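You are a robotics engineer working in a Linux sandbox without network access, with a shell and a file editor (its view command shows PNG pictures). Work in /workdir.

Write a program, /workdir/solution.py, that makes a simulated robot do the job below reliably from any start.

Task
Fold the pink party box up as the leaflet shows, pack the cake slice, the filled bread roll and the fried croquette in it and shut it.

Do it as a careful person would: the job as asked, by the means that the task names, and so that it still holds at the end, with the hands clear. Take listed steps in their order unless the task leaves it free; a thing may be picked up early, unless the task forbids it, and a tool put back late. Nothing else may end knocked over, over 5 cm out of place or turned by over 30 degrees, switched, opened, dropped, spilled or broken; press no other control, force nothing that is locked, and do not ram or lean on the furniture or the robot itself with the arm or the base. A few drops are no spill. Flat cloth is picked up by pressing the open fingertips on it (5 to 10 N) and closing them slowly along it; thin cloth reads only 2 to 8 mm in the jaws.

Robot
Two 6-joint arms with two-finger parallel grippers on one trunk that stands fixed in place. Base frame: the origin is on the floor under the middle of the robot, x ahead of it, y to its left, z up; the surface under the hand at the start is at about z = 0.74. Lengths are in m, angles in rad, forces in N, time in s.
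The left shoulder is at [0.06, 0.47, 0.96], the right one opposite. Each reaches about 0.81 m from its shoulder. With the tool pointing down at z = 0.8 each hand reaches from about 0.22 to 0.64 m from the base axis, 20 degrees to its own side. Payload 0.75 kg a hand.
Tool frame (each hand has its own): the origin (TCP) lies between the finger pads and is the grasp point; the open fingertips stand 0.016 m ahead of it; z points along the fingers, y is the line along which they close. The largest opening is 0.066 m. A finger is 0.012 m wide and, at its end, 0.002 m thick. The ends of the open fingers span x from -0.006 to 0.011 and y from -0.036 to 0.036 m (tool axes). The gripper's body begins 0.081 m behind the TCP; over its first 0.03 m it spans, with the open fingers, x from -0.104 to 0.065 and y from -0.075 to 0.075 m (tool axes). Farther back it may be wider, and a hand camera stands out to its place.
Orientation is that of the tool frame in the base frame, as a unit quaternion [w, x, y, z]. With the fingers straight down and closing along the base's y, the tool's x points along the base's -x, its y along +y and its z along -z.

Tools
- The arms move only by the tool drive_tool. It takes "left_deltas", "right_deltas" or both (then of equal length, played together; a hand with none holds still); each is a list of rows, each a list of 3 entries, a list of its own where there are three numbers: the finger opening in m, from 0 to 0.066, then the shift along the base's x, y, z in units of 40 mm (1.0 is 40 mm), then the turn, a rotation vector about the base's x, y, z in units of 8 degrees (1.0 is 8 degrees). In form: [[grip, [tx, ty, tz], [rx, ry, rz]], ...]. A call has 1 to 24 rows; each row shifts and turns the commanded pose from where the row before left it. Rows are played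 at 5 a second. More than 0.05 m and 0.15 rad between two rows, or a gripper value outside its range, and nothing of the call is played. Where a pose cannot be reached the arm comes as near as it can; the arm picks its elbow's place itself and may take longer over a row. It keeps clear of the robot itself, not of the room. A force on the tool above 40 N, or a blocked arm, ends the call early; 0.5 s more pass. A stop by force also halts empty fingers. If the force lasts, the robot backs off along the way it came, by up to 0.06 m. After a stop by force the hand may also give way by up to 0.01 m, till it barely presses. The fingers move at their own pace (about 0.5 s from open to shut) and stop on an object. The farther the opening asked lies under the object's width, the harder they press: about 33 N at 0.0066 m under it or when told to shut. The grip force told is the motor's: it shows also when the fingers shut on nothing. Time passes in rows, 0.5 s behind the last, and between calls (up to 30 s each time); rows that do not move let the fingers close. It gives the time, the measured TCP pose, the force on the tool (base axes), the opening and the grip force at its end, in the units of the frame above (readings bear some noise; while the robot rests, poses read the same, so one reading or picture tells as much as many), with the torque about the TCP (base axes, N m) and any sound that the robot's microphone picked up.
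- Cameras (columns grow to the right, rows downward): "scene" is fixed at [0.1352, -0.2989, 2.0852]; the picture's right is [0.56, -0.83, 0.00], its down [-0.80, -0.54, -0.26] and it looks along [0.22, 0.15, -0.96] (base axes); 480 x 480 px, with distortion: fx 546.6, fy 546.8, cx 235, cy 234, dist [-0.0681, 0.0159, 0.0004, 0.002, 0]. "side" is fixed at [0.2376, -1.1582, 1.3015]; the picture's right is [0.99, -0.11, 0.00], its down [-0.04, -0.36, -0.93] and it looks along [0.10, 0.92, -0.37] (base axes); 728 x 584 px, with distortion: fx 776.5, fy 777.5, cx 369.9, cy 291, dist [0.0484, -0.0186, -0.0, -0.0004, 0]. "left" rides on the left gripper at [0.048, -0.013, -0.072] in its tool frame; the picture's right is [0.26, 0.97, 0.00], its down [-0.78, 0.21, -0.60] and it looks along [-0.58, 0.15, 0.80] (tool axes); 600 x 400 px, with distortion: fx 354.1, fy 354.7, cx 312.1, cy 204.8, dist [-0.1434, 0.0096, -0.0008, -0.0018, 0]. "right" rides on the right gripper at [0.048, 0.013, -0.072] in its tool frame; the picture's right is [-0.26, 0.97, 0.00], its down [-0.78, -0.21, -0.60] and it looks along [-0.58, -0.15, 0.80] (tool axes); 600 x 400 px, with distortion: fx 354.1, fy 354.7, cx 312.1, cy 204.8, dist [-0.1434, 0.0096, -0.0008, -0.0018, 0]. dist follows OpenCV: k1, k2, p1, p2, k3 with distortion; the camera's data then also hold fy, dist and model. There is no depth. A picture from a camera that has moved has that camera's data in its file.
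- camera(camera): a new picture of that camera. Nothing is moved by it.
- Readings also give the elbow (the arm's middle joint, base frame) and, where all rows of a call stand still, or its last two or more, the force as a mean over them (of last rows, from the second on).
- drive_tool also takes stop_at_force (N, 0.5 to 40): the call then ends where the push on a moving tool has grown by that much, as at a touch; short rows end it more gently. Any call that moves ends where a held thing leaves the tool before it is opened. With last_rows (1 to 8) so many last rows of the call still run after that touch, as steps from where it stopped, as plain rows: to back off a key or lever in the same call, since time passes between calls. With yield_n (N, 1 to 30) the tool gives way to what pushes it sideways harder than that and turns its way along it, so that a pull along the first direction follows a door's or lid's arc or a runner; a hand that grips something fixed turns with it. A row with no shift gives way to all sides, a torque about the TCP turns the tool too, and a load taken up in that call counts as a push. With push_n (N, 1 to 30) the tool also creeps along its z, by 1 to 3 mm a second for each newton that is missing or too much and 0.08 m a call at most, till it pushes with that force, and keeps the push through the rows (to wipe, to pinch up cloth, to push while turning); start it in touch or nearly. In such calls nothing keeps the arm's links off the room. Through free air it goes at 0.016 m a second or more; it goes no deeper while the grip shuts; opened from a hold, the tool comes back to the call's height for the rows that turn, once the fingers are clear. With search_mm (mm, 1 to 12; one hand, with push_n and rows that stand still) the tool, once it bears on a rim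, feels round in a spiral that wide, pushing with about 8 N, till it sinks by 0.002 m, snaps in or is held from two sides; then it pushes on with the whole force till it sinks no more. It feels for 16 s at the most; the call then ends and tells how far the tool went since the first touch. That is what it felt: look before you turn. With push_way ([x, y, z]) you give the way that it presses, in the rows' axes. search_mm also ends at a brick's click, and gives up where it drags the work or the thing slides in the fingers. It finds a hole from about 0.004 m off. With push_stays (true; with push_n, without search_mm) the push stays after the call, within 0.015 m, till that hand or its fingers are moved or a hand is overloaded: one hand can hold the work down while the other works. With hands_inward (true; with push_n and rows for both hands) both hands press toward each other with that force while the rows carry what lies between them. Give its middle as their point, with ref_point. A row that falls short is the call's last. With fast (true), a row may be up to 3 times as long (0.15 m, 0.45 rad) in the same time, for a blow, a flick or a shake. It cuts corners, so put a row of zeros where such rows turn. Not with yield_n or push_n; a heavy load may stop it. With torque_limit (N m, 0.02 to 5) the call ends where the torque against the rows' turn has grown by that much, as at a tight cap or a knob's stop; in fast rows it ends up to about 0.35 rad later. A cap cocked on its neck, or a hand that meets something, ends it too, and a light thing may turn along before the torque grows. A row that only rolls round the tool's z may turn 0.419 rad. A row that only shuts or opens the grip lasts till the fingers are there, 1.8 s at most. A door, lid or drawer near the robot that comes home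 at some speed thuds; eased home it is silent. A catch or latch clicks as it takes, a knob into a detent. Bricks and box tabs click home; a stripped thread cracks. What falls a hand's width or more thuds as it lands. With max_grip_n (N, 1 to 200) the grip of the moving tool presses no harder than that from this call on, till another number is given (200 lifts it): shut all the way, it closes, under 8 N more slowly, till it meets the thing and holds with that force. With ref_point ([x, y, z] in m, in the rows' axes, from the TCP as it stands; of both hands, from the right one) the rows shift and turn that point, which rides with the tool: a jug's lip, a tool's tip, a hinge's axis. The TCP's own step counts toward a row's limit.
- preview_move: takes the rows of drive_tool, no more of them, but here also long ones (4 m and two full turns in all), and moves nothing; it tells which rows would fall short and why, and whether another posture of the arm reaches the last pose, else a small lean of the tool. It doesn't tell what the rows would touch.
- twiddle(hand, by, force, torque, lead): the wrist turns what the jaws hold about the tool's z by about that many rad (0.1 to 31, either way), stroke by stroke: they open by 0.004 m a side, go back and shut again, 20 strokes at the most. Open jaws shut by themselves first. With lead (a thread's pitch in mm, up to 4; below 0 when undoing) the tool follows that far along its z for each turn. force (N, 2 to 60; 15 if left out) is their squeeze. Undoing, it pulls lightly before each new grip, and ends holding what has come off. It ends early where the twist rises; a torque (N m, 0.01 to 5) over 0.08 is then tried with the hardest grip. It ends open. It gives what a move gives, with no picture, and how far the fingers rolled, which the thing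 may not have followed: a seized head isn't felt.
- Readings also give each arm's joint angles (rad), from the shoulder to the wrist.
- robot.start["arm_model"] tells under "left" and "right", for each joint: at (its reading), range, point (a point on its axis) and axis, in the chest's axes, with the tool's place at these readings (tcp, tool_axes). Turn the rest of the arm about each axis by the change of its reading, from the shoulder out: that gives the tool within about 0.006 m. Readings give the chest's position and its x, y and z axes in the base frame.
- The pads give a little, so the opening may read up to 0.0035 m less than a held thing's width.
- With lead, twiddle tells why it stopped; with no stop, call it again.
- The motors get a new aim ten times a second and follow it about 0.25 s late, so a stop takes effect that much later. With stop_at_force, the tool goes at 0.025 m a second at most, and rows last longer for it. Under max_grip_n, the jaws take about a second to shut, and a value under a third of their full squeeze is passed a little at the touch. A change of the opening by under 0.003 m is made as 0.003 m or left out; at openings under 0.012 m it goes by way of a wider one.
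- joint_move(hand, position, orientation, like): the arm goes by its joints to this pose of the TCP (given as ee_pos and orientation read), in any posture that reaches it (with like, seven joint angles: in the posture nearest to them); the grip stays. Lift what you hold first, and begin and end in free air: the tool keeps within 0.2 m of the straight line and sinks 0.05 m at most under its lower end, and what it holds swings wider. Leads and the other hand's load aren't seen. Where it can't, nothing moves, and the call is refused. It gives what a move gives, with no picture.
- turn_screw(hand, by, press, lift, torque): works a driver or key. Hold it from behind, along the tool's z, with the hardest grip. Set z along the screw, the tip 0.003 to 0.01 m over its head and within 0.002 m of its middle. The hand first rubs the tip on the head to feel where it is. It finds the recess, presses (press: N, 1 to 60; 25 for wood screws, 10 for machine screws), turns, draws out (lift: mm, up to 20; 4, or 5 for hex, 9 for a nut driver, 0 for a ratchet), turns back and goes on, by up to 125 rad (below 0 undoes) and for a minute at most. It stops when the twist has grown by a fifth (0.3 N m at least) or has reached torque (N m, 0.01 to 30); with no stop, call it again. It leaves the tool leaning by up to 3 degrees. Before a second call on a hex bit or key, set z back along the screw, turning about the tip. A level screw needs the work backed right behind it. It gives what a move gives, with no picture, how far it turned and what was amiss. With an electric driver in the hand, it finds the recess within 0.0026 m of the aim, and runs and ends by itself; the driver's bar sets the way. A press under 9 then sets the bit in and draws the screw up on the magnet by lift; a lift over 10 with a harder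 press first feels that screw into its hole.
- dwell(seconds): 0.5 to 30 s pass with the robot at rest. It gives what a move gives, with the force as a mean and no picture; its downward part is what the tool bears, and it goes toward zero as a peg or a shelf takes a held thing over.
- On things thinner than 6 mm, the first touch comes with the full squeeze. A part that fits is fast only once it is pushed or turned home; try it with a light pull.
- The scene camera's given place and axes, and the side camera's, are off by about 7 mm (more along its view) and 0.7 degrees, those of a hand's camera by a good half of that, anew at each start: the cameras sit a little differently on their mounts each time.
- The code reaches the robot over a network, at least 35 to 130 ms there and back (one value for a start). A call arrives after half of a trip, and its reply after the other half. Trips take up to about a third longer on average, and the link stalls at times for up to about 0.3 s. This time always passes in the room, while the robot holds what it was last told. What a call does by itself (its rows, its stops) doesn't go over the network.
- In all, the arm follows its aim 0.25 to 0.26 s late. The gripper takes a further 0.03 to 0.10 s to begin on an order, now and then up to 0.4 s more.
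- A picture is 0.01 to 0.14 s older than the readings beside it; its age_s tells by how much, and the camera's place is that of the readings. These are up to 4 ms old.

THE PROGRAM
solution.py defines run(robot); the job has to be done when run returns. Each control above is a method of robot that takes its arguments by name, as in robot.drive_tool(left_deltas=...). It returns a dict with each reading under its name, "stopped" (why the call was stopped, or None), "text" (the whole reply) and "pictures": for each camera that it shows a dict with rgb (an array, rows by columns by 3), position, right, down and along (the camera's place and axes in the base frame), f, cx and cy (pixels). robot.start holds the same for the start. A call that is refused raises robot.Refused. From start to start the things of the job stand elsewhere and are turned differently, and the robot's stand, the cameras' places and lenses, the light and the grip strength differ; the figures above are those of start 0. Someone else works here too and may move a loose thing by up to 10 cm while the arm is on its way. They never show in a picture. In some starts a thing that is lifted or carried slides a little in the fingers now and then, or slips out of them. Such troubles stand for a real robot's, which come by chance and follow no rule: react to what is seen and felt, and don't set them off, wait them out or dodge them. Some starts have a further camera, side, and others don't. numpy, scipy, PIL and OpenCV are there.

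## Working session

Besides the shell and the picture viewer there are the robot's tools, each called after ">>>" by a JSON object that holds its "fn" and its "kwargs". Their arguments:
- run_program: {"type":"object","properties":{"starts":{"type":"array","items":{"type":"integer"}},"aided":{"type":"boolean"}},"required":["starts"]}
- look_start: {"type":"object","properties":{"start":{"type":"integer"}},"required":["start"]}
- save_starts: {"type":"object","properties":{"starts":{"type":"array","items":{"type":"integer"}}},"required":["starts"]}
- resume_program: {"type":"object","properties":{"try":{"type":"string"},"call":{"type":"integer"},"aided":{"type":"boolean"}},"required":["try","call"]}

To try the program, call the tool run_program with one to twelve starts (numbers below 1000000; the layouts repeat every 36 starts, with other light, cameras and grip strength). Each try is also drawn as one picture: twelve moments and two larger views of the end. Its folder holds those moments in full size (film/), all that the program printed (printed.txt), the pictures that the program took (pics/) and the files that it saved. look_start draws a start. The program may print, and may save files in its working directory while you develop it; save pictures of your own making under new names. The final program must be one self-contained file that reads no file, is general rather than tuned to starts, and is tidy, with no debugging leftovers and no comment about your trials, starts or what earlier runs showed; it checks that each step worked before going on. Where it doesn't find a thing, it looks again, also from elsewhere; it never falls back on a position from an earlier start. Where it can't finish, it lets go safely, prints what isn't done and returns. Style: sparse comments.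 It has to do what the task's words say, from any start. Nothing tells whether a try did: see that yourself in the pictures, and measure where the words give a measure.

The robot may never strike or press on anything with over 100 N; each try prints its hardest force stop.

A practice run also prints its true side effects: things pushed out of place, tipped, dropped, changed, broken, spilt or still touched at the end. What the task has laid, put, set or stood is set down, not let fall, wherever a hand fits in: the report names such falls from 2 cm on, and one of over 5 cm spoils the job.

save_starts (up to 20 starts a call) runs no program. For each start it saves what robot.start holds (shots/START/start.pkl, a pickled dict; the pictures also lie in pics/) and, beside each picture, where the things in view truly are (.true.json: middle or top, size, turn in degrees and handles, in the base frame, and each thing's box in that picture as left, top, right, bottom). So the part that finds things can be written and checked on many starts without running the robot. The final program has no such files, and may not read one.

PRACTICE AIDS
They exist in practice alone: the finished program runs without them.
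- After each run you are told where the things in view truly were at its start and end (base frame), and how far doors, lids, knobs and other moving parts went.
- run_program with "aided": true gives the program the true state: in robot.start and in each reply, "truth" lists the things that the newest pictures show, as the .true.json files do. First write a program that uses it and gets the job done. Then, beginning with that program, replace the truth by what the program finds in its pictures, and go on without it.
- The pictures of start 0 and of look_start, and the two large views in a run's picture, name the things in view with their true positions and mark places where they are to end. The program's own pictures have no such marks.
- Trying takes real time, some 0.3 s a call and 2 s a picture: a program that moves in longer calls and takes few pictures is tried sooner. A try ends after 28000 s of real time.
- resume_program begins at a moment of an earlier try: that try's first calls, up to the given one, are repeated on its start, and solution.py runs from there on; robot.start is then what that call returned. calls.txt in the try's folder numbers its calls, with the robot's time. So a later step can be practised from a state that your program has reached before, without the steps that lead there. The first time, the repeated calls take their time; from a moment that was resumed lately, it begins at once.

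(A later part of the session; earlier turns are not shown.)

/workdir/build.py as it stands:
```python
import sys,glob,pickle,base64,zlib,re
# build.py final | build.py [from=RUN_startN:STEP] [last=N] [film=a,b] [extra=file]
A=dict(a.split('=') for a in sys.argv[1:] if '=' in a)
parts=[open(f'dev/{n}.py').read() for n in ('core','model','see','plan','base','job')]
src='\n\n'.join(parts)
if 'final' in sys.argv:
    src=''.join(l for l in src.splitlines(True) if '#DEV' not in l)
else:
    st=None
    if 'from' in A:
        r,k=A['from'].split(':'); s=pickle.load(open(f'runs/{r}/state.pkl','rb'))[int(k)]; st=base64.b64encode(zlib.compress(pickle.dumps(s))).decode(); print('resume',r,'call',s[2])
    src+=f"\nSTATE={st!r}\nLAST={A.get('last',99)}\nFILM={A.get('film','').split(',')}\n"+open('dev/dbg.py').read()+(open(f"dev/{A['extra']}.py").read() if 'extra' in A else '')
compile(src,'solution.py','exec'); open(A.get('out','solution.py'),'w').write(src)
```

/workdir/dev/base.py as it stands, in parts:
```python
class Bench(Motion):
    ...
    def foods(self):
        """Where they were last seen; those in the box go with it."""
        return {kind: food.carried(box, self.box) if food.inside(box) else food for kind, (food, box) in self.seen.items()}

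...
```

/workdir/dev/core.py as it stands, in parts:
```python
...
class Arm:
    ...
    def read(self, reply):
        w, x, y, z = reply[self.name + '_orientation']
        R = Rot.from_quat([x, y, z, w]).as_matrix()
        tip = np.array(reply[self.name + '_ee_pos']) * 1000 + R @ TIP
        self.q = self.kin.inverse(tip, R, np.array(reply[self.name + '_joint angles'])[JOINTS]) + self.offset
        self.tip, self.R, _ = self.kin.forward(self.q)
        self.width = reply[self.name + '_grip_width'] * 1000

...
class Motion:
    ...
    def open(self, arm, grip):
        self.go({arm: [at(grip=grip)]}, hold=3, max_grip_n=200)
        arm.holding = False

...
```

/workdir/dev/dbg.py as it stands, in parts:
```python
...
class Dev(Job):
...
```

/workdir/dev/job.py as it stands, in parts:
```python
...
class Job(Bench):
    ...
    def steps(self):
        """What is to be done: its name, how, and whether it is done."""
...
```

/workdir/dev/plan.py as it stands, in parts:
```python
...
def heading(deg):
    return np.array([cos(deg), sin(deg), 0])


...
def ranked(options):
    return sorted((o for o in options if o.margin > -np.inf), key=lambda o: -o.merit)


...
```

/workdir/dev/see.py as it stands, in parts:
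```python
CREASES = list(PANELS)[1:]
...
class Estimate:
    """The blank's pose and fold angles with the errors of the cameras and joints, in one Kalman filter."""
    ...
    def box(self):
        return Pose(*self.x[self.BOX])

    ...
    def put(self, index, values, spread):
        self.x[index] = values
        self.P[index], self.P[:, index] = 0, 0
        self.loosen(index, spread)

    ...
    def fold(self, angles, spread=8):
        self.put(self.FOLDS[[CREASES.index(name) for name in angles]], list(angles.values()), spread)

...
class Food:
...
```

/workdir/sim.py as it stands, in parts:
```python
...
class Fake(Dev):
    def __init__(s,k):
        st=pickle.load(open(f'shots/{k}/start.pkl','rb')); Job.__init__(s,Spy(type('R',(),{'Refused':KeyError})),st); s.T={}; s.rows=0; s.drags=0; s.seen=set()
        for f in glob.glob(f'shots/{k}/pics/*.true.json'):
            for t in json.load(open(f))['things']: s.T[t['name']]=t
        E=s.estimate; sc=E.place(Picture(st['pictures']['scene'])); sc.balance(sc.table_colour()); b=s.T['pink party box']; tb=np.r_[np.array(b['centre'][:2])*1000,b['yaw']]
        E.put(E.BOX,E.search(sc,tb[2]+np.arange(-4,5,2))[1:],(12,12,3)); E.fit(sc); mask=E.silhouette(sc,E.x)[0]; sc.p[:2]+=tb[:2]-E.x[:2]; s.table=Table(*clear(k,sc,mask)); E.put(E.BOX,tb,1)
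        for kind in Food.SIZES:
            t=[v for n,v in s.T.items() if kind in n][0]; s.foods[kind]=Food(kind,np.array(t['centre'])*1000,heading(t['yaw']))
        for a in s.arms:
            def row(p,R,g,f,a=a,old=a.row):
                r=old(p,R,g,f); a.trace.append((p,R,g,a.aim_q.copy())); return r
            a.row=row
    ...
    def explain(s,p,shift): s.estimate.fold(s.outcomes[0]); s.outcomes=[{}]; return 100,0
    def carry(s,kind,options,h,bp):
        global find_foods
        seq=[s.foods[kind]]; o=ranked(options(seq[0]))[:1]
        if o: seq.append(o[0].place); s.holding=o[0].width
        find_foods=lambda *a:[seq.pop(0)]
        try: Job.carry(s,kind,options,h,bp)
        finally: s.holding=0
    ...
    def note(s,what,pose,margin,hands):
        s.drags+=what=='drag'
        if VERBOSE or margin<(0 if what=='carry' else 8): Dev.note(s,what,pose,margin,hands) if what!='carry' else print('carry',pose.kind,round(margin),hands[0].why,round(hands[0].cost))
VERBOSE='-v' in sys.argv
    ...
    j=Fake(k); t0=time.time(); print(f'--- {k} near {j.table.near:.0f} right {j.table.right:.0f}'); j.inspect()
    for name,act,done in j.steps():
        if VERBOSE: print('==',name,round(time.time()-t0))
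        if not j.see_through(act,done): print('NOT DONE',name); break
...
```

```bash
cd /workdir; python3 - <<'E'
s=open('sim.py').read()
s=s.replace("s.drags=0; s.seen=set()","s.drags=0")
s=s.replace("s.foods[kind]=Food(kind,np.array(t['centre'])*1000,heading(t['yaw']))","s.seen[kind]=Food(kind,np.array(t['centre'])*1000,heading(t['yaw'])),s.box")
s=s.replace("def carry(s,kind,options,h,bp):","def carry(s,kind,options,*a):").replace("o=ranked(options(seq[0]))[:1]","o=options(seq[0])[:1]").replace("Job.carry(s,kind,options,h,bp)","Job.carry(s,kind,options,*a)")
s=s.replace("    for name,act,done in j.steps():\n","    for i,(name,act,done) in enumerate(j.steps()):\n        if 2<i<13 and '-p' in sys.argv:\n            j.estimate.fold({n:90 for n in CREASES if n not in('back','lid','flap')}|{'flap':70}); j.locked=True; j.estimate.put(Estimate.BOX,(408,-125,2),1); continue\n")
s=s.replace("if VERBOSE or margin<(0 if what=='carry' else 8): Dev.note(s,what,pose,margin,hands) if what!='carry' else print('carry',pose.kind,round(margin),hands[0].why,round(hands[0].cost))",
"if VERBOSE or margin<(0 if what=='carry' else 8): Dev.note(s,what,pose,margin,hands) if what!='carry' else print('carry',pose.kind,round(margin),hands[0].why,round(hands[0].cost),((pose.centre-s.box.c)@s.box.R)[:2].round(),*[f'z={R[:2,2].round(1)} b={-R[:2,0].round(1)}' for _,R,_ in hands[0].poses[::2]])")
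open('sim.py','w').write(s)
E
export OMP_NUM_THREADS=1; (timeout 550 python3 sim.py 34 7 -v -p > /tmp/a.txt 2>&1 &  timeout 550 python3 sim.py 3 0 -v -p > /tmp/b.txt 2>&1; wait); cut -c1-190 /tmp/a.txt /tmp/b.txt
```

```text
--- 34 near 190 right -608
== find the things 0
== clear the table 0
carry cake slice 27 j5 0 [ 137. -382.] z=[0. 0.] b=[-1. -0.] z=[0. 0.] b=[-1.  0.]
carry bread roll 29 j5 0 [ 236. -367.] z=[0. 0.] b=[-1.   0.1] z=[0. 0.] b=[-1.  0.]
== fold up a side 7
goal [340. 135.  12.] m=15
drag [320. 134.  -9.] m=2 l:13(j7) c=4 z=[ 0.2 -0.2] b=[1. 0.] [105   0   3] r:2(platform) c=6 z=[0.2 0.3] b=[ 1. -0.] [   0 -165    3]
drag [340. 135.  12.] m=10 l:12(j7) c=4 z=[ 0.2 -0.3] b=[ 1.  -0.1] [105   0   3] r:10(platform) c=6 z=[0.2 0.3] b=[ 1.  -0.2] [   0 -165    3]
plan [340. 135.  12.] m=15 l:17(things) c=2 z=[-0.1 -0.4] b=[-0.5  0.8] 0 r:23(j7) c=7 z=[-0.1  0.6] b=[-0.3  0.8] 0
== raise the back wall 13
goal [385.  10.   0.] m=19
drag [385.  10.   0.] m=26 r:26(things) c=0 z=[0. 0.] b=[ 0. -1.] 0
plan [385.  10.   0.] m=19 l:30(j11) c=0 z=[0. 0.] b=[-0.  1.] 0 r:19(things) c=2 z=[-0.2  0.3] b=[ 0.3 -0.9] 0
== pack the croquette 15
plan [385.  10.   0.] m=22 l:22(j7) c=0 z=[ 0.  -0.6] b=[ 1. -0.] 0 r:27(j7) c=0 z=[0.  0.8] b=[ 1. -0.] 0
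carry croquette 7 things 1 [ 8. 41.] z=[0. 0.] b=[0.4 0.9] z=[0.  0.4] b=[ 1. -0.]
== pack the bread roll 17
plan [385.  10.   0.] m=22 l:22(j7) c=0 z=[ 0.  -0.6] b=[ 1. -0.] 0 r:27(j7) c=0 z=[0.  0.8] b=[ 1. -0.] 0
carry bread roll 8 things 0 [-39.  -2.] z=[0. 0.] b=[ 1. -0.] z=[0. 0.] b=[ 1. -0.]
== pack the cake slice 31
plan [385.  10.   0.] m=22 l:22(j7) c=0 z=[ 0.  -0.6] b=[ 1. -0.] 0 r:27(j7) c=0 z=[0.  0.8] b=[ 1. -0.] 0
carry cake slice 5 reach 3 [ 30. -10.] z=[0. 0.] b=[-1.  0.] z=[0. 0.] b=[-1.  0.]
   ! carry rreach=-1.6
== shut the lid 33
plan [385.  10.   0.] m=22 l:22(j7) c=0 z=[ 0.  -0.6] b=[ 1. -0.] 0 r:27(j7) c=0 z=[0.  0.8] b=[ 1. -0.] 0
--- 34: drags 3 robot 305s cpu 34s
--- 7 near 234 right -504
== find the things 0
== clear the table 0
carry bread roll 28 j5 0 [ 222. -278.] z=[0. 0.] b=[-1.  -0.1] z=[0. 0.] b=[-1. -0.]
carry croquette 32 j7 0 [ 312. -199.] z=[0. 0.] b=[ 1.  -0.2] z=[0. 0.] b=[ 1. -0.]
carry cake slice 5 j7 11 [ 365. -259.] z=[0.1 0.6] b=[-0.2 -0.7] z=[0.  0.6] b=[-0.  -0.8]
== fold up a side 11
goal [360. 135.  12.] m=17
drag [360. 135.  12.] m=5 l:5(j7) c=3 z=[ 0.1 -0.3] b=[ 0.9 -0.4] [ 0 90  3] r:24(j7) c=5 z=[0.3 0.2] b=[ 0.9 -0.5] [   0 -100    3]
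plan [360. 135.  12.] m=17 l:17(things) c=2 z=[-0.1 -0.4] b=[-0.5  0.8] 0 r:24(j7) c=7 z=[-0.1  0.6] b=[-0.3  0.8] 0
== raise the back wall 15
goal [385.  10.   0.] m=19
drag [385.  10.   0.] m=26 r:26(things) c=0 z=[0. 0.] b=[ 0. -1.] 0
plan [385.  10.   0.] m=19 l:30(j11) c=0 z=[0. 0.] b=[-0.  1.] 0 r:19(things) c=2 z=[-0.2  0.3] b=[ 0.3 -0.9] 0
== pack the croquette 17
plan [385.  10.   0.] m=22 l:22(j7) c=0 z=[ 0.  -0.6] b=[ 1. -0.] 0 r:27(j7) c=0 z=[0.  0.8] b=[ 1. -0.] 0
carry croquette 7 things 0 [ 8. 41.] z=[0. 0.] b=[ 1. -0.] z=[0.  0.4] b=[ 1. -0.]
== pack the bread roll 20
plan [385.  10.   0.] m=22 l:22(j7) c=0 z=[ 0.  -0.6] b=[ 1. -0.] 0 r:27(j7) c=0 z=[0.  0.8] b=[ 1. -0.] 0
carry bread roll 8 things 0 [-39.  -2.] z=[0. 0.] b=[ 1. -0.] z=[0. 0.] b=[ 1. -0.]
== pack the cake slice 32
plan [385.  10.   0.] m=22 l:22(j7) c=0 z=[ 0.  -0.6] b=[ 1. -0.] 0 r:27(j7) c=0 z=[0.  0.8] b=[ 1. -0.] 0
carry cake slice 4 reach 3 [ 30. -10.] z=[0. 0.] b=[-1.  0.] z=[0. 0.] b=[-1.  0.]
   ! carry rreach=-2.1
== shut the lid 35
plan [385.  10.   0.] m=22 l:22(j7) c=0 z=[ 0.  -0.6] b=[ 1. -0.] 0 r:27(j7) c=0 z=[0.  0.8] b=[ 1. -0.] 0
--- 7: drags 2 robot 312s cpu 36s
--- 3 near 182 right -500
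== find the things 0
== clear the table 0
carry bread roll 26 j7 0 [-169.  464.] z=[0. 0.] b=[ 1. -0.] z=[0. 0.] b=[ 1. -0.]
carry croquette 31 j5 0 [-263.  430.] z=[0. 0.] b=[-0.9  0.3] z=[0. 0.] b=[-1.  0.]
carry cake slice 18 platform 2 [-75. 498.] z=[-0.2 -0.1] b=[0.7 0.7] z=[-0.2  0. ] b=[ 1. -0.]
== fold up a side 13
goal [360. 135.  12.] m=17
drag [328. 231. 160.] m=15 r:15(j7) c=4 z=[0.2 0.5] b=[ 1.  -0.1] [ 0 90  3]
drag [328. 231. 160.] m=15 r:15(j7) c=4 z=[0.2 0.5] b=[ 1.  -0.1] [ 0 90  3]
drag [328. 231. 160.] m=15 r:15(j7) c=4 z=[0.2 0.5] b=[ 1.  -0.1] [ 0 90  3]
drag [328. 231. 160.] m=15 r:15(j7) c=4 z=[0.2 0.5] b=[ 1.  -0.1] [ 0 90  3]
drag [328. 231. 160.] m=15 r:15(j7) c=4 z=[0.2 0.5] b=[ 1.  -0.1] [ 0 90  3]
drag [328. 231. 160.] m=15 r:15(j7) c=4 z=[0.2 0.5] b=[ 1.  -0.1] [ 0 90  3]
drag [328. 231. 160.] m=15 r:15(j7) c=4 z=[0.2 0.5] b=[ 1.  -0.1] [ 0 90  3]
drag [328. 231. 160.] m=15 r:15(j7) c=4 z=[0.2 0.5] b=[ 1.  -0.1] [ 0 90  3]
drag [328. 231. 160.] m=15 r:15(j7) c=4 z=[0.2 0.5] b=[ 1.  -0.1] [ 0 90  3]
drag [328. 231. 160.] m=15 r:15(j7) c=4 z=[0.2 0.5] b=[ 1.  -0.1] [ 0 90  3]
drag [328. 231. 160.] m=15 r:15(j7) c=4 z=[0.2 0.5] b=[ 1.  -0.1] [ 0 90  3]
drag [328. 231. 160.] m=15 r:15(j7) c=4 z=[0.2 0.5] b=[ 1.  -0.1] [ 0 90  3]
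drag [328. 231. 160.] m=15 r:15(j7) c=4 z=[0.2 0.5] b=[ 1.  -0.1] [ 0 90  3]
trying again: no place is found for the next step
goal [360. 135.  12.] m=18
drag [328. 231. 160.] m=15 r:15(j7) c=4 z=[0.2 0.5] b=[ 1.  -0.1] [ 0 90  3]
drag [328. 231. 160.] m=15 r:15(j7) c=4 z=[0.2 0.5] b=[ 1.  -0.1] [ 0 90  3]
drag [328. 231. 160.] m=15 r:15(j7) c=4 z=[0.2 0.5] b=[ 1.  -0.1] [ 0 90  3]
drag [328. 231. 160.] m=15 r:15(j7) c=4 z=[0.2 0.5] b=[ 1.  -0.1] [ 0 90  3]
drag [328. 231. 160.] m=15 r:15(j7) c=4 z=[0.2 0.5] b=[ 1.  -0.1] [ 0 90  3]
drag [328. 231. 160.] m=15 r:15(j7) c=4 z=[0.2 0.5] b=[ 1.  -0.1] [ 0 90  3]
drag [328. 231. 160.] m=15 r:15(j7) c=4 z=[0.2 0.5] b=[ 1.  -0.1] [ 0 90  3]
drag [328. 231. 160.] m=15 r:15(j7) c=4 z=[0.2 0.5] b=[ 1.  -0.1] [ 0 90  3]
drag [328. 231. 160.] m=15 r:15(j7) c=4 z=[0.2 0.5] b=[ 1.  -0.1] [ 0 90  3]
drag [328. 231. 160.] m=15 r:15(j7) c=4 z=[0.2 0.5] b=[ 1.  -0.1] [ 0 90  3]
drag [328. 231. 160.] m=15 r:15(j7) c=4 z=[0.2 0.5] b=[ 1.  -0.1] [ 0 90  3]
drag [328. 231. 160.] m=15 r:15(j7) c=4 z=[0.2 0.5] b=[ 1.  -0.1] [ 0 90  3]
drag [328. 231. 160.] m=15 r:15(j7) c=4 z=[0.2 0.5] b=[ 1.  -0.1] [ 0 90  3]
trying again: no place is found for the next step
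goal [360. 135.  12.] m=12
drag [328. 231. 160.] m=15 r:15(j7) c=4 z=[0.2 0.5] b=[ 1.  -0.1] [ 0 90  3]
drag [328. 231. 160.] m=15 r:15(j7) c=4 z=[0.2 0.5] b=[ 1.  -0.1] [ 0 90  3]
drag [328. 231. 160.] m=15 r:15(j7) c=4 z=[0.2 0.5] b=[ 1.  -0.1] [ 0 90  3]
drag [328. 231. 160.] m=15 r:15(j7) c=4 z=[0.2 0.5] b=[ 1.  -0.1] [ 0 90  3]
drag [328. 231. 160.] m=15 r:15(j7) c=4 z=[0.2 0.5] b=[ 1.  -0.1] [ 0 90  3]
drag [328. 231. 160.] m=15 r:15(j7) c=4 z=[0.2 0.5] b=[ 1.  -0.1] [ 0 90  3]
drag [328. 231. 160.] m=15 r:15(j7) c=4 z=[0.2 0.5] b=[ 1.  -0.1] [ 0 90  3]
drag [328. 231. 160.] m=15 r:15(j7) c=4 z=[0.2 0.5] b=[ 1.  -0.1] [ 0 90  3]
drag [328. 231. 160.] m=15 r:15(j7) c=4 z=[0.2 0.5] b=[ 1.  -0.1] [ 0 90  3]
drag [328. 231. 160.] m=15 r:15(j7) c=4 z=[0.2 0.5] b=[ 1.  -0.1] [ 0 90  3]
drag [328. 231. 160.] m=15 r:15(j7) c=4 z=[0.2 0.5] b=[ 1.  -0.1] [ 0 90  3]
drag [328. 231. 160.] m=15 r:15(j7) c=4 z=[0.2 0.5] b=[ 1.  -0.1] [ 0 90  3]
drag [328. 231. 160.] m=15 r:15(j7) c=4 z=[0.2 0.5] b=[ 1.  -0.1] [ 0 90  3]
trying again: no place is found for the next step
goal [360. 135.  12.] m=17
drag [328. 231. 160.] m=15 r:15(j7) c=4 z=[0.2 0.5] b=[ 1.  -0.1] [ 0 90  3]
drag [328. 231. 160.] m=15 r:15(j7) c=4 z=[0.2 0.5] b=[ 1.  -0.1] [ 0 90  3]
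drag [328. 231. 160.] m=15 r:15(j7) c=4 z=[0.2 0.5] b=[ 1.  -0.1] [ 0 90  3]
drag [328. 231. 160.] m=15 r:15(j7) c=4 z=[0.2 0.5] b=[ 1.  -0.1] [ 0 90  3]
drag [328. 231. 160.] m=15 r:15(j7) c=4 z=[0.2 0.5] b=[ 1.  -0.1] [ 0 90  3]
drag [328. 231. 160.] m=15 r:15(j7) c=4 z=[0.2 0.5] b=[ 1.  -0.1] [ 0 90  3]
drag [328. 231. 160.] m=15 r:15(j7) c=4 z=[0.2 0.5] b=[ 1.  -0.1] [ 0 90  3]
drag [328. 231. 160.] m=15 r:15(j7) c=4 z=[0.2 0.5] b=[ 1.  -0.1] [ 0 90  3]
drag [328. 231. 160.] m=15 r:15(j7) c=4 z=[0.2 0.5] b=[ 1.  -0.1] [ 0 90  3]
drag [328. 231. 160.] m=15 r:15(j7) c=4 z=[0.2 0.5] b=[ 1.  -0.1] [ 0 90  3]
drag [328. 231. 160.] m=15 r:15(j7) c=4 z=[0.2 0.5] b=[ 1.  -0.1] [ 0 90  3]
drag [328. 231. 160.] m=15 r:15(j7) c=4 z=[0.2 0.5] b=[ 1.  -0.1] [ 0 90  3]
drag [328. 231. 160.] m=15 r:15(j7) c=4 z=[0.2 0.5] b=[ 1.  -0.1] [ 0 90  3]
trying again: no place is found for the next step
goal [360. 135.  12.] m=18
drag [328. 231. 160.] m=15 r:15(j7) c=4 z=[0.2 0.5] b=[ 1.  -0.1] [ 0 90  3]
drag [328. 231. 160.] m=15 r:15(j7) c=4 z=[0.2 0.5] b=[ 1.  -0.1] [ 0 90  3]
drag [328. 231. 160.] m=15 r:15(j7) c=4 z=[0.2 0.5] b=[ 1.  -0.1] [ 0 90  3]
drag [328. 231. 160.] m=15 r:15(j7) c=4 z=[0.2 0.5] b=[ 1.  -0.1] [ 0 90  3]
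drag [328. 231. 160.] m=15 r:15(j7) c=4 z=[0.2 0.5] b=[ 1.  -0.1] [ 0 90  3]
drag [328. 231. 160.] m=15 r:15(j7) c=4 z=[0.2 0.5] b=[ 1.  -0.1] [ 0 90  3]
drag [328. 231. 160.] m=15 r:15(j7) c=4 z=[0.2 0.5] b=[ 1.  -0.1] [ 0 90  3]
drag [328. 231. 160.] m=15 r:15(j7) c=4 z=[0.2 0.5] b=[ 1.  -0.1] [ 0 90  3]
drag [328. 231. 160.] m=15 r:15(j7) c=4 z=[0.2 0.5] b=[ 1.  -0.1] [ 0 90  3]
drag [328. 231. 160.] m=15 r:15(j7) c=4 z=[0.2 0.5] b=[ 1.  -0.1] [ 0 90  3]
drag [328. 231. 160.] m=15 r:15(j7) c=4 z=[0.2 0.5] b=[ 1.  -0.1] [ 0 90  3]
drag [328. 231. 160.] m=15 r:15(j7) c=4 z=[0.2 0.5] b=[ 1.  -0.1] [ 0 90  3]
drag [328. 231. 160.] m=15 r:15(j7) c=4 z=[0.2 0.5] b=[ 1.  -0.1] [ 0 90  3]
trying again: no place is found for the next step
NOT DONE fold up a side
--- 3: drags 65 robot 1525s cpu 57s
--- 0 near 234 right -556
== find the things 0
== clear the table 0
carry cake slice 20 j8 1 [-173. -286.] z=[0. 0.] b=[ 0.4 -0.9] z=[0. 0.] b=[ 1. -0.]
carry bread roll 26 j5 0 [  26. -307.] z=[0. 0.] b=[-1.  -0.1] z=[0. 0.] b=[-1. -0.]
== fold up a side 8
goal [360. 135.  12.] m=17
drag [360. 135.  12.] m=9 l:9(j7) c=4 z=[ 0.2 -0.2] b=[ 1. -0.] [105   0   3] r:21(j7) c=5 z=[0.2 0.3] b=[ 1.  -0.1] [   0 -100    3]
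plan [360. 135.  12.] m=17 l:17(things) c=2 z=[-0.1 -0.4] b=[-0.5  0.8] 0 r:24(j7) c=7 z=[-0.1  0.6] b=[-0.3  0.8] 0
== raise the back wall 11
goal [385.  10.   0.] m=19
drag [385.  10.   0.] m=26 r:26(things) c=0 z=[0. 0.] b=[ 0. -1.] 0
plan [385.  10.   0.] m=19 l:30(j11) c=0 z=[0. 0.] b=[-0.  1.] 0 r:19(things) c=2 z=[-0.2  0.3] b=[ 0.3 -0.9] 0
== pack the croquette 14
plan [385.  10.   0.] m=22 l:22(j7) c=0 z=[ 0.  -0.6] b=[ 1. -0.] 0 r:27(j7) c=0 z=[0.  0.8] b=[ 1. -0.] 0
carry croquette 7 things 1 [ 8. 41.] z=[0. 0.] b=[-0.7  0.7] z=[0.  0.4] b=[-1.  0.]
== pack the bread roll 15
plan [385.  10.   0.] m=22 l:22(j7) c=0 z=[ 0.  -0.6] b=[ 1. -0.] 0 r:27(j7) c=0 z=[0.  0.8] b=[ 1. -0.] 0
carry bread roll 8 things 0 [-39.  -2.] z=[0. 0.] b=[ 1. -0.] z=[0. 0.] b=[ 1. -0.]
== pack the cake slice 28
plan [385.  10.   0.] m=22 l:22(j7) c=0 z=[ 0.  -0.6] b=[ 1. -0.] 0 r:27(j7) c=0 z=[0.  0.8] b=[ 1. -0.] 0
carry cake slice 5 reach 3 [ 30. -10.] z=[0. 0.] b=[-1.  0.] z=[0. 0.] b=[-1.  0.]
   ! carry rreach=-1.9
== shut the lid 30
plan [385.  10.   0.] m=22 l:22(j7) c=0 z=[ 0.  -0.6] b=[ 1. -0.] 0 r:27(j7) c=0 z=[0.  0.8] b=[ 1. -0.] 0
--- 0: drags 2 robot 302s cpu 30s
```

```bash
cd /workdir && cat dev/core.py dev/model.py
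```

```text
import copy
from functools import partial
from itertools import product

import cv2
import numpy as np
from scipy.spatial import ConvexHull
from scipy.spatial.transform import Rotation as Rot

D = np.pi / 180
X, Y, Z = np.eye(3)
TABLE = 740.0            # all lengths are in mm
TIP = np.array([2.7, 0, 16.3])      # the point between the fingertips, in the tool frame
OPEN = 66.0


class Trouble(Exception):
    """A step went wrong in a way that another try may mend."""


def unit(v):
    v = np.asarray(v, float)
    return v / np.linalg.norm(v)


def rot(axis, deg):
    x, y, z = unit(axis)
    k = np.array([[0, -z, y], [z, 0, -x], [-y, x, 0]])
    return np.eye(3) + np.sin(deg * D) * k + (1 - np.cos(deg * D)) * k @ k


def rotvec(R):
    return Rot.from_matrix(R).as_rotvec()


def turn(v):
    return Rot.from_rotvec(v).as_matrix()


def frame(z, y):
    z = unit(z)
    y = unit(y - z * (y @ z))
    return np.column_stack([np.cross(y, z), y, z])


def sin(deg):
    return np.sin(deg * D)


def cos(deg):
    return np.cos(deg * D)


def wrap(deg):
    return (deg + 180) % 360 - 180


JOINTS = [0, 1, 3, 4, 5, 6]


class Kinematics:
    """Six joints to the point between the fingertips, and back."""

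    def __init__(self, model, chest):
        self.at = np.array(model['at'])[JOINTS]
        self.range = np.array(model['range'])[JOINTS]
        self.points = (np.array(model['point'])[JOINTS] + chest) * 1000
        self.axes = np.array([unit(a) for a in np.array(model['axis'])[JOINTS]])
        u, _, v = np.linalg.svd(np.array(model['tool_axes']).T)
        self.R = u @ v
        self.tip = (np.array(model['tcp']) + chest) * 1000 + self.R @ TIP
        self.shoulder, elbow, wrist = self.points[[1, 2, 4]]
        self.upper, self.fore = np.linalg.norm(elbow - self.shoulder), np.linalg.norm(wrist - elbow)
        self.hand = self.R.T @ (self.tip - wrist)
        self.angles = self.arm_angles(wrist)

    def forward(self, q):
        R, t, A, P = np.eye(3), np.zeros(3), [], []
        for axis, point, Ri in zip(self.axes, self.points, turn(self.axes * (q - self.at)[:, None])):
            A.append(R @ axis)
            P.append(R @ point + t)
            t, R = t + R @ (point - Ri @ point), R @ Ri
        p = R @ self.tip + t
        return p, R @ self.R, np.vstack([np.cross(A, p - np.array(P)).T, np.transpose(A)])

    def reach(self, p, R):
        return np.linalg.norm(p - R @ self.hand - self.shoulder)

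    def arm_angles(self, wrist):
        d = wrist - self.shoulder
        a, b, c = self.upper, self.fore, min(np.linalg.norm(d), self.upper + self.fore - 1)
        rise = np.arctan2(d[2], np.hypot(d[0], d[1])) + np.arccos((a * a + c * c - b * b) / (2 * a * c))
        return np.array([np.arctan2(d[1], d[0]) * self.axes[0, 2], -rise, -np.arccos((a * a + b * b - c * c) / (2 * a * b))])

    def inverse(self, p, R, near=None):
        q = self.at.copy()
        q[:3] += self.arm_angles(p - R @ self.hand) - self.angles
        q[3:] = 0
        _, R0, J = self.forward(q)
        roll, pitch, last = J[3:, 3:].T
        B = frame(roll, pitch)
        a, b, c = Rot.from_matrix(B.T @ R @ R0.T @ B).as_euler('ZYZ')
        options = [np.array([a, b, c]), np.array([a + np.pi, -b, c + np.pi])]
        goal = np.zeros(3) if near is None else near[3:]
        options = [goal + (o * [1, 1, np.sign(roll @ last)] - goal + np.pi) % (2 * np.pi) - np.pi for o in options]
        q[3:] = options[0] if near is None else min(options, key=lambda o: np.abs(o - goal).sum())
        for _ in range(2):
            p1, R1, J = self.forward(q)
            J[:3] /= 1000
            step = J.T @ np.linalg.solve(J @ J.T + 1e-5 * np.eye(6), np.r_[(p - p1) / 1000, rotvec(R @ R1.T)])
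            q += np.clip(step, -0.02, 0.02)
        return q


class Arm:
    """Turns wanted fingertip poses and forces into rows, allowing for the joints' sag and friction."""
    FRICTION = np.array([[1.8, 2, 8.3, 2.5, 2, 5], [0.006, 0.021, 0, 0, 0, 0]]) * 1e-3      # at no reach, and per mm
    SAG = np.array([0, 63, 0, 0, 40, 0]) * 1e-6
    STIFFNESS = np.array([97, 230, 300, 50, 160, 20]) * 1e3

    def __init__(self, start, name):
        self.name = name
        self.kin = Kinematics(start['arm_model'][name], np.array(start['chest position']))
        self.side = np.sign(self.kin.shoulder[1])
        self.offset, self.limits = np.zeros(6), self.kin.range.T       # offset: true joint angles less the read ones
        self.bias, self.slack, self.friction = np.zeros((3, 6))
        self.read(start)
        self.grip, self.holding = min(OPEN, self.width), False
        self.resync()

    def read(self, reply):
        w, x, y, z = reply[self.name + '_orientation']
        R = Rot.from_quat([x, y, z, w]).as_matrix()
        tip = np.array(reply[self.name + '_ee_pos']) * 1000 + R @ TIP
        self.q = self.kin.inverse(tip, R, np.array(reply[self.name + '_joint angles'])[JOINTS]) + self.offset
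        self.tip, self.R, _ = self.kin.forward(self.q)
        self.width = reply[self.name + '_grip_width'] * 1000

    def resync(self, hanging=True):
        """Tell the commanded pose from the measured one: the arm hangs from it, but a stop makes them the same."""
        self.aim_q, self.loaded_q, self.push = self.q.copy(), self.q.copy(), np.zeros(3)
        self.command = self.kin.forward(self.q - self.offset + hanging * (self.SAG * self.kin.forward(self.q)[2][2] - self.bias))[:2]

    def correct(self, offset):
        change, self.offset = offset - self.offset, offset.copy()
        self.limits = self.kin.range.T + [np.maximum(offset, 0), np.minimum(offset, 0)]
        self.q, self.aim_q, self.loaded_q = self.q + change, self.aim_q + change, self.loaded_q + change
        self.tip, self.R, _ = self.kin.forward(self.q)

    def learn(self):
        """At rest in free air, the error that is left trims later moves."""
        if np.linalg.norm(self.tip - self.aim()[0]) > 20:
            self.resync()
        change = (self.q - self.aim_q) * [0.85, 0.6, 0.55, 0.8, 0.6, 0.75]
        self.bias, self.aim_q, self.loaded_q = self.bias + change, self.aim_q + change, self.loaded_q + change

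    def aim(self):
        return self.kin.forward(self.aim_q)[:2]

    def above(self, p, R, height):
        """The point over p at that height or more, drawn in as far as the arm's reach asks."""
        p = np.r_[p[:2], max(p[2], TABLE + height)]
        return p + unit((self.kin.shoulder - p) * [1, 1, 0]) * max(self.kin.reach(p, R) - 594, 0) * 1.1

    def upright(self, p, R, rest, near):
        """The joints at the rest pose, with the hand stood up from this pose without a spin."""
        q, tilt = self.kin.inverse(p, R, near), np.cross(R[:, 2], -Z)
        for t in (0.25, 0.5, 0.75, 1):
            q = self.kin.inverse(p + (rest - p) * t, turn(tilt / np.sinc(np.arccos(min(-R[2, 2], 1)) / np.pi) * t) @ R, q)
        return np.clip(q, self.limits[0] + 0.3, self.limits[1] - 0.3)

    def row(self, p, R, grip, push):
        q = np.clip(self.kin.inverse(p, R, self.aim_q), self.limits[0] + 0.03, self.limits[1] - 0.03)
        J = self.kin.forward(q)[2]
        loaded = q + push @ J[:3] / self.STIFFNESS
        self.slack = np.clip(self.slack + (loaded - self.loaded_q) / 0.002, -1, 1)
        self.aim_q, self.loaded_q, self.grip, self.push = q, loaded, grip, push
        self.friction = [1, abs(J[2, 1])] @ self.FRICTION
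        p1, R1, _ = self.kin.forward(loaded + self.SAG * J[2] - self.bias - self.offset + self.friction * self.slack)
        p0, R0 = self.command
        shift, spin = p1 - p0 - (R1 - R0) @ TIP, rotvec(R1 @ R0.T)
        k = max(1, np.linalg.norm(shift) / 49.5, np.linalg.norm(spin) / 0.149)
        R1 = turn(spin / k) @ R0
        self.command = p0 + shift / k + (R1 - R0) @ TIP, R1
        return [float(np.clip(grip, 0, OPEN)) / 1000, list(shift / k / 40), list(spin / k / (8 * D))]


def at(p=None, R=None, grip=None, push=(0, 0, 0), step=None):
    """A waypoint; what is None stays as it was. step is the longest shift of a row on the way there."""
    return p, R, grip, np.array(push, float), step


class Motion:
    def __init__(self, robot, start):
        self.robot, self.clicks = robot, 0
        self.arms = self.left, self.right = Arm(start, 'left'), Arm(start, 'right')

    def go(self, ways, step=30, hold=0, free=False, **options):
        """Play waypoints, {arm: [...]}, in step, then rest for hold rows. After a free move the rest error trims later moves."""
        now = {a: (*a.aim(), a.grip, a.push) for a in ways}
        rows = {a: [] for a in ways}
        for i in range(max(map(len, ways.values()))):
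            goal, n = dict(now), 1
            for a, way in ways.items():
                if i < len(way):
                    p, R, _, push = now[a]
                    *goal[a], longest = [old if new is None else new for new, old in zip(way[i], (*now[a], step))]
                    n = max(n, np.linalg.norm(goal[a][0] - p) / longest, np.linalg.norm(rotvec(goal[a][1] @ R.T)) / (7.5 * D),
                            np.linalg.norm(goal[a][3] - push) / 5)
            n = int(np.ceil(n - 1e-3))
            for a in ways:
                (p, R, grip, push), (p1, R1, grip1, push1) = now[a], goal[a]
                spin = rotvec(R1 @ R.T)
                rows[a] += [a.row(p + (p1 - p) * t, turn(spin * t) @ R, grip + (grip1 - grip) * t, push + (push1 - push) * t)
                            for t in np.arange(1, n + 1) / n]
            now = goal
        for a in ways:
            rows[a] += [[rows[a][-1][0], [0, 0, 0], [0, 0, 0]]] * hold
        for part in np.array_split(np.arange(len(rows[a])), -(-len(rows[a]) // 24)):
            self.drive({a: rows[a][part[0]:part[-1] + 1] for a in ways}, **options)
        for a in ways if free else ():
            a.learn()

    def drive(self, rows, **options):
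        try:
            reply = self.robot.drive_tool(**{a.name + '_deltas': rows[a] for a in rows}, **options)
            for a in self.arms:
                a.read(reply)
        except self.robot.Refused as refusal:
            reply = {'stopped': None, 'text': f'out of reach: {refusal}'}
        self.clicks += reply['text'].count('click')
        if reply['stopped'] or 'out of reach' in reply['text']:
            for a in self.arms if reply['stopped'] else rows:
                a.resync(not reply['stopped'])
            raise Trouble(reply['stopped'] or 'a pose is out of reach')

    def shut(self, arm, force):
        arm.holding = True
        self.go({arm: [at(grip=0)]}, hold=7, max_grip_n=force)

    def open(self, arm, grip):
        self.go({arm: [at(grip=grip)]}, hold=3, max_grip_n=200)
        arm.holding = False

    def let_go(self):
        """Open the hands that hold something, and draw both back along their fingers."""
        for arm in self.arms:
            if arm.holding:
                self.open(arm, min(arm.width + 22, OPEN))
        back = {arm: arm.tip - arm.R[:, 2] * min(TABLE + 90 - arm.tip[2], 70) for arm in self.arms if arm.tip[2] < TABLE + 85}
        if back:
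            self.go({arm: [at(arm.tip, arm.R), at(arm.above(p, arm.R, 0))] for arm, p in back.items()}, step=20)

    def travel(self, goals, height):
        """Free move, {arm: (p, R, grip)}: up to that height, by way of the arm's upright rest pose, and down to p."""
        ways, spins = {}, {}
        for a, (p, R, grip) in goals.items():
            rest = np.array([370, 225 * a.side, TABLE + max(height, 120)])
            p0, R0 = a.aim()
            spins[a] = a.upright(p0, R0, rest, a.aim_q), a.upright(p, R, rest, None)
            ways[a] = ([at(a.above(p0, R0, height), step=25), at(rest, a.kin.forward(spins[a][0])[1])],
                       [at(a.above(p, R, height), R, grip), at(p, step=25)])
        n = 1 + int(max(abs(q1 - q0).max() for q0, q1 in spins.values()) / 1.5)
        for a, (q0, q1) in spins.items():
            ways[a] = ways[a][0] + [at(R=a.kin.forward(q)[1]) for q in np.linspace(q0, q1, n + 1)[1:]] + ways[a][1]
        self.go(ways, step=40, free=True)
def mirrored(half):
    return half + [(-x, y) for x, y in half[::-1]]


def blank_panels():
    """name: (parent, a point of the crease, the way away from it, outline), in the flat blank's axes."""
    panels = {
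        'base': (None, None, None, mirrored([(81.5, -66.6), (81.5, 66.7)])),
        'front': ('base', (0, -66.6), (0, -1), mirrored([(80.5, -124.5), (80.5, -66.6)])),
        'top': ('front', (0, -124.5), (0, -1), mirrored([(79.5, -131.5), (79.5, -124.5)])),
        'inner': ('top', (0, -131.5), (0, -1), mirrored([(28, -188), (29, -190.5), (63, -190.5), (64, -188), (78, -188), (79, -131.5)])),
        'back': ('base', (0, 66.7), (0, 1), mirrored([(80.5, 66.7), (80.5, 124.6)])),
        'lid': ('back', (0, 124.6), (0, 1), mirrored([(77.2, 124.6), (77.2, 247.1)])),
        'flap': ('lid', (0, 247.1), (0, 1), mirrored([(72, 247.1), (59, 296.7)]))}
    for s in (-1, 1):
        def side(points, e=1):
            return [(s * x, e * y) for x, y in points]
        panels['side', s] = ('base', (s * 81.5, 0), (s, 0), side([(81.5, -63.2), (139.7, -63.2), (139.7, 63.2), (81.5, 63.2)]))
        panels['wing', s] = ('lid', (s * 77.2, 0), (s, 0),
                             side([(77.2, 128), (96, 138), (111, 151), (122, 166), (127, 183), (127, 219), (77.2, 240)]))
        for e in (-1, 1):
            panels['ear', s, e] = (('side', s), (0, e * 63.2), (0, e),
                                   side([(83.5, 63.2), (139.7, 63.2), (139.7, 104), (129, 122.2), (83.5, 122.2)], e))
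    return panels


PANELS = blank_panels()
LEAVES = [name for name in PANELS if name == 'flap' or name[0] in ('side', 'ear', 'wing')]
MIDDLE = np.array([0, 54, 0])


def panel_frames(angles):
    """Each panel's turn and shift from the flat blank, at these fold angles."""
    frames = {}
    for name, (parent, point, out, _) in PANELS.items():
        if parent is None:
            frames[name] = np.eye(3), np.zeros(3)
            continue
        R0, t0 = frames[parent]
        R, c = rot((out[1], -out[0], 0), angles.get(name, 0)), np.r_[point, 1.5]
        frames[name] = R0 @ R, t0 + R0 @ (c - R @ c)
    return frames


class Pose:
    """Where the blank lies; called with a point in the blank's axes, it gives that point in the base frame."""

    def __init__(self, x, y, yaw):
        self.c, self.yaw, self.R = np.array([x, y, TABLE]), yaw, rot(Z, yaw)
        self.x, self.y = self.R[:, 0], self.R[:, 1]

    def __call__(self, x, y, z=0):
        return self.c + self.R @ np.array([x, y, z], float)

    def carried(self, other, p):
        """Where a point that goes with the blank in this pose lies in the other."""
        return other.c + (p - self.c) @ self.R @ other.R.T

    def near(self, other, shift, turned):
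        return np.linalg.norm(other.c - self.c) < shift and abs(wrap(other.yaw - self.yaw)) < turned

    def towards(self, other, share):
        return centred(self(*MIDDLE) * (1 - share) + other(*MIDDLE) * share, self.yaw + wrap(other.yaw - self.yaw) * share)


def centred(middle, yaw):
    return Pose(*(middle - rot(Z, yaw) @ MIDDLE)[:2], yaw)


def panel_points(box, angles, names):
    clouds = [np.zeros((0, 3))]
    for name, (R, t) in panel_frames(angles).items():
        if name in names:
            outline = np.array(PANELS[name][3])
            edge = np.vstack([np.linspace(a, b, int(np.linalg.norm(b - a) / 8) + 2) for a, b in zip(outline, np.roll(outline, 1, 0))])
            points = np.vstack([edge, (edge[::2] + outline.mean(0)) / 2])
            clouds.append((np.c_[points, np.full(len(points), 1.5)] @ R.T + t) @ box.R.T + box.c)
    return np.vstack(clouds)


def on_panel(box, name, angles, x, y, z=0):
    """A point of the flat blank, on the outside of the card unless z is given, at these fold angles."""
    R, t = panel_frames(angles)[name]
    return box(*(R @ (x, y, z) + t))
```

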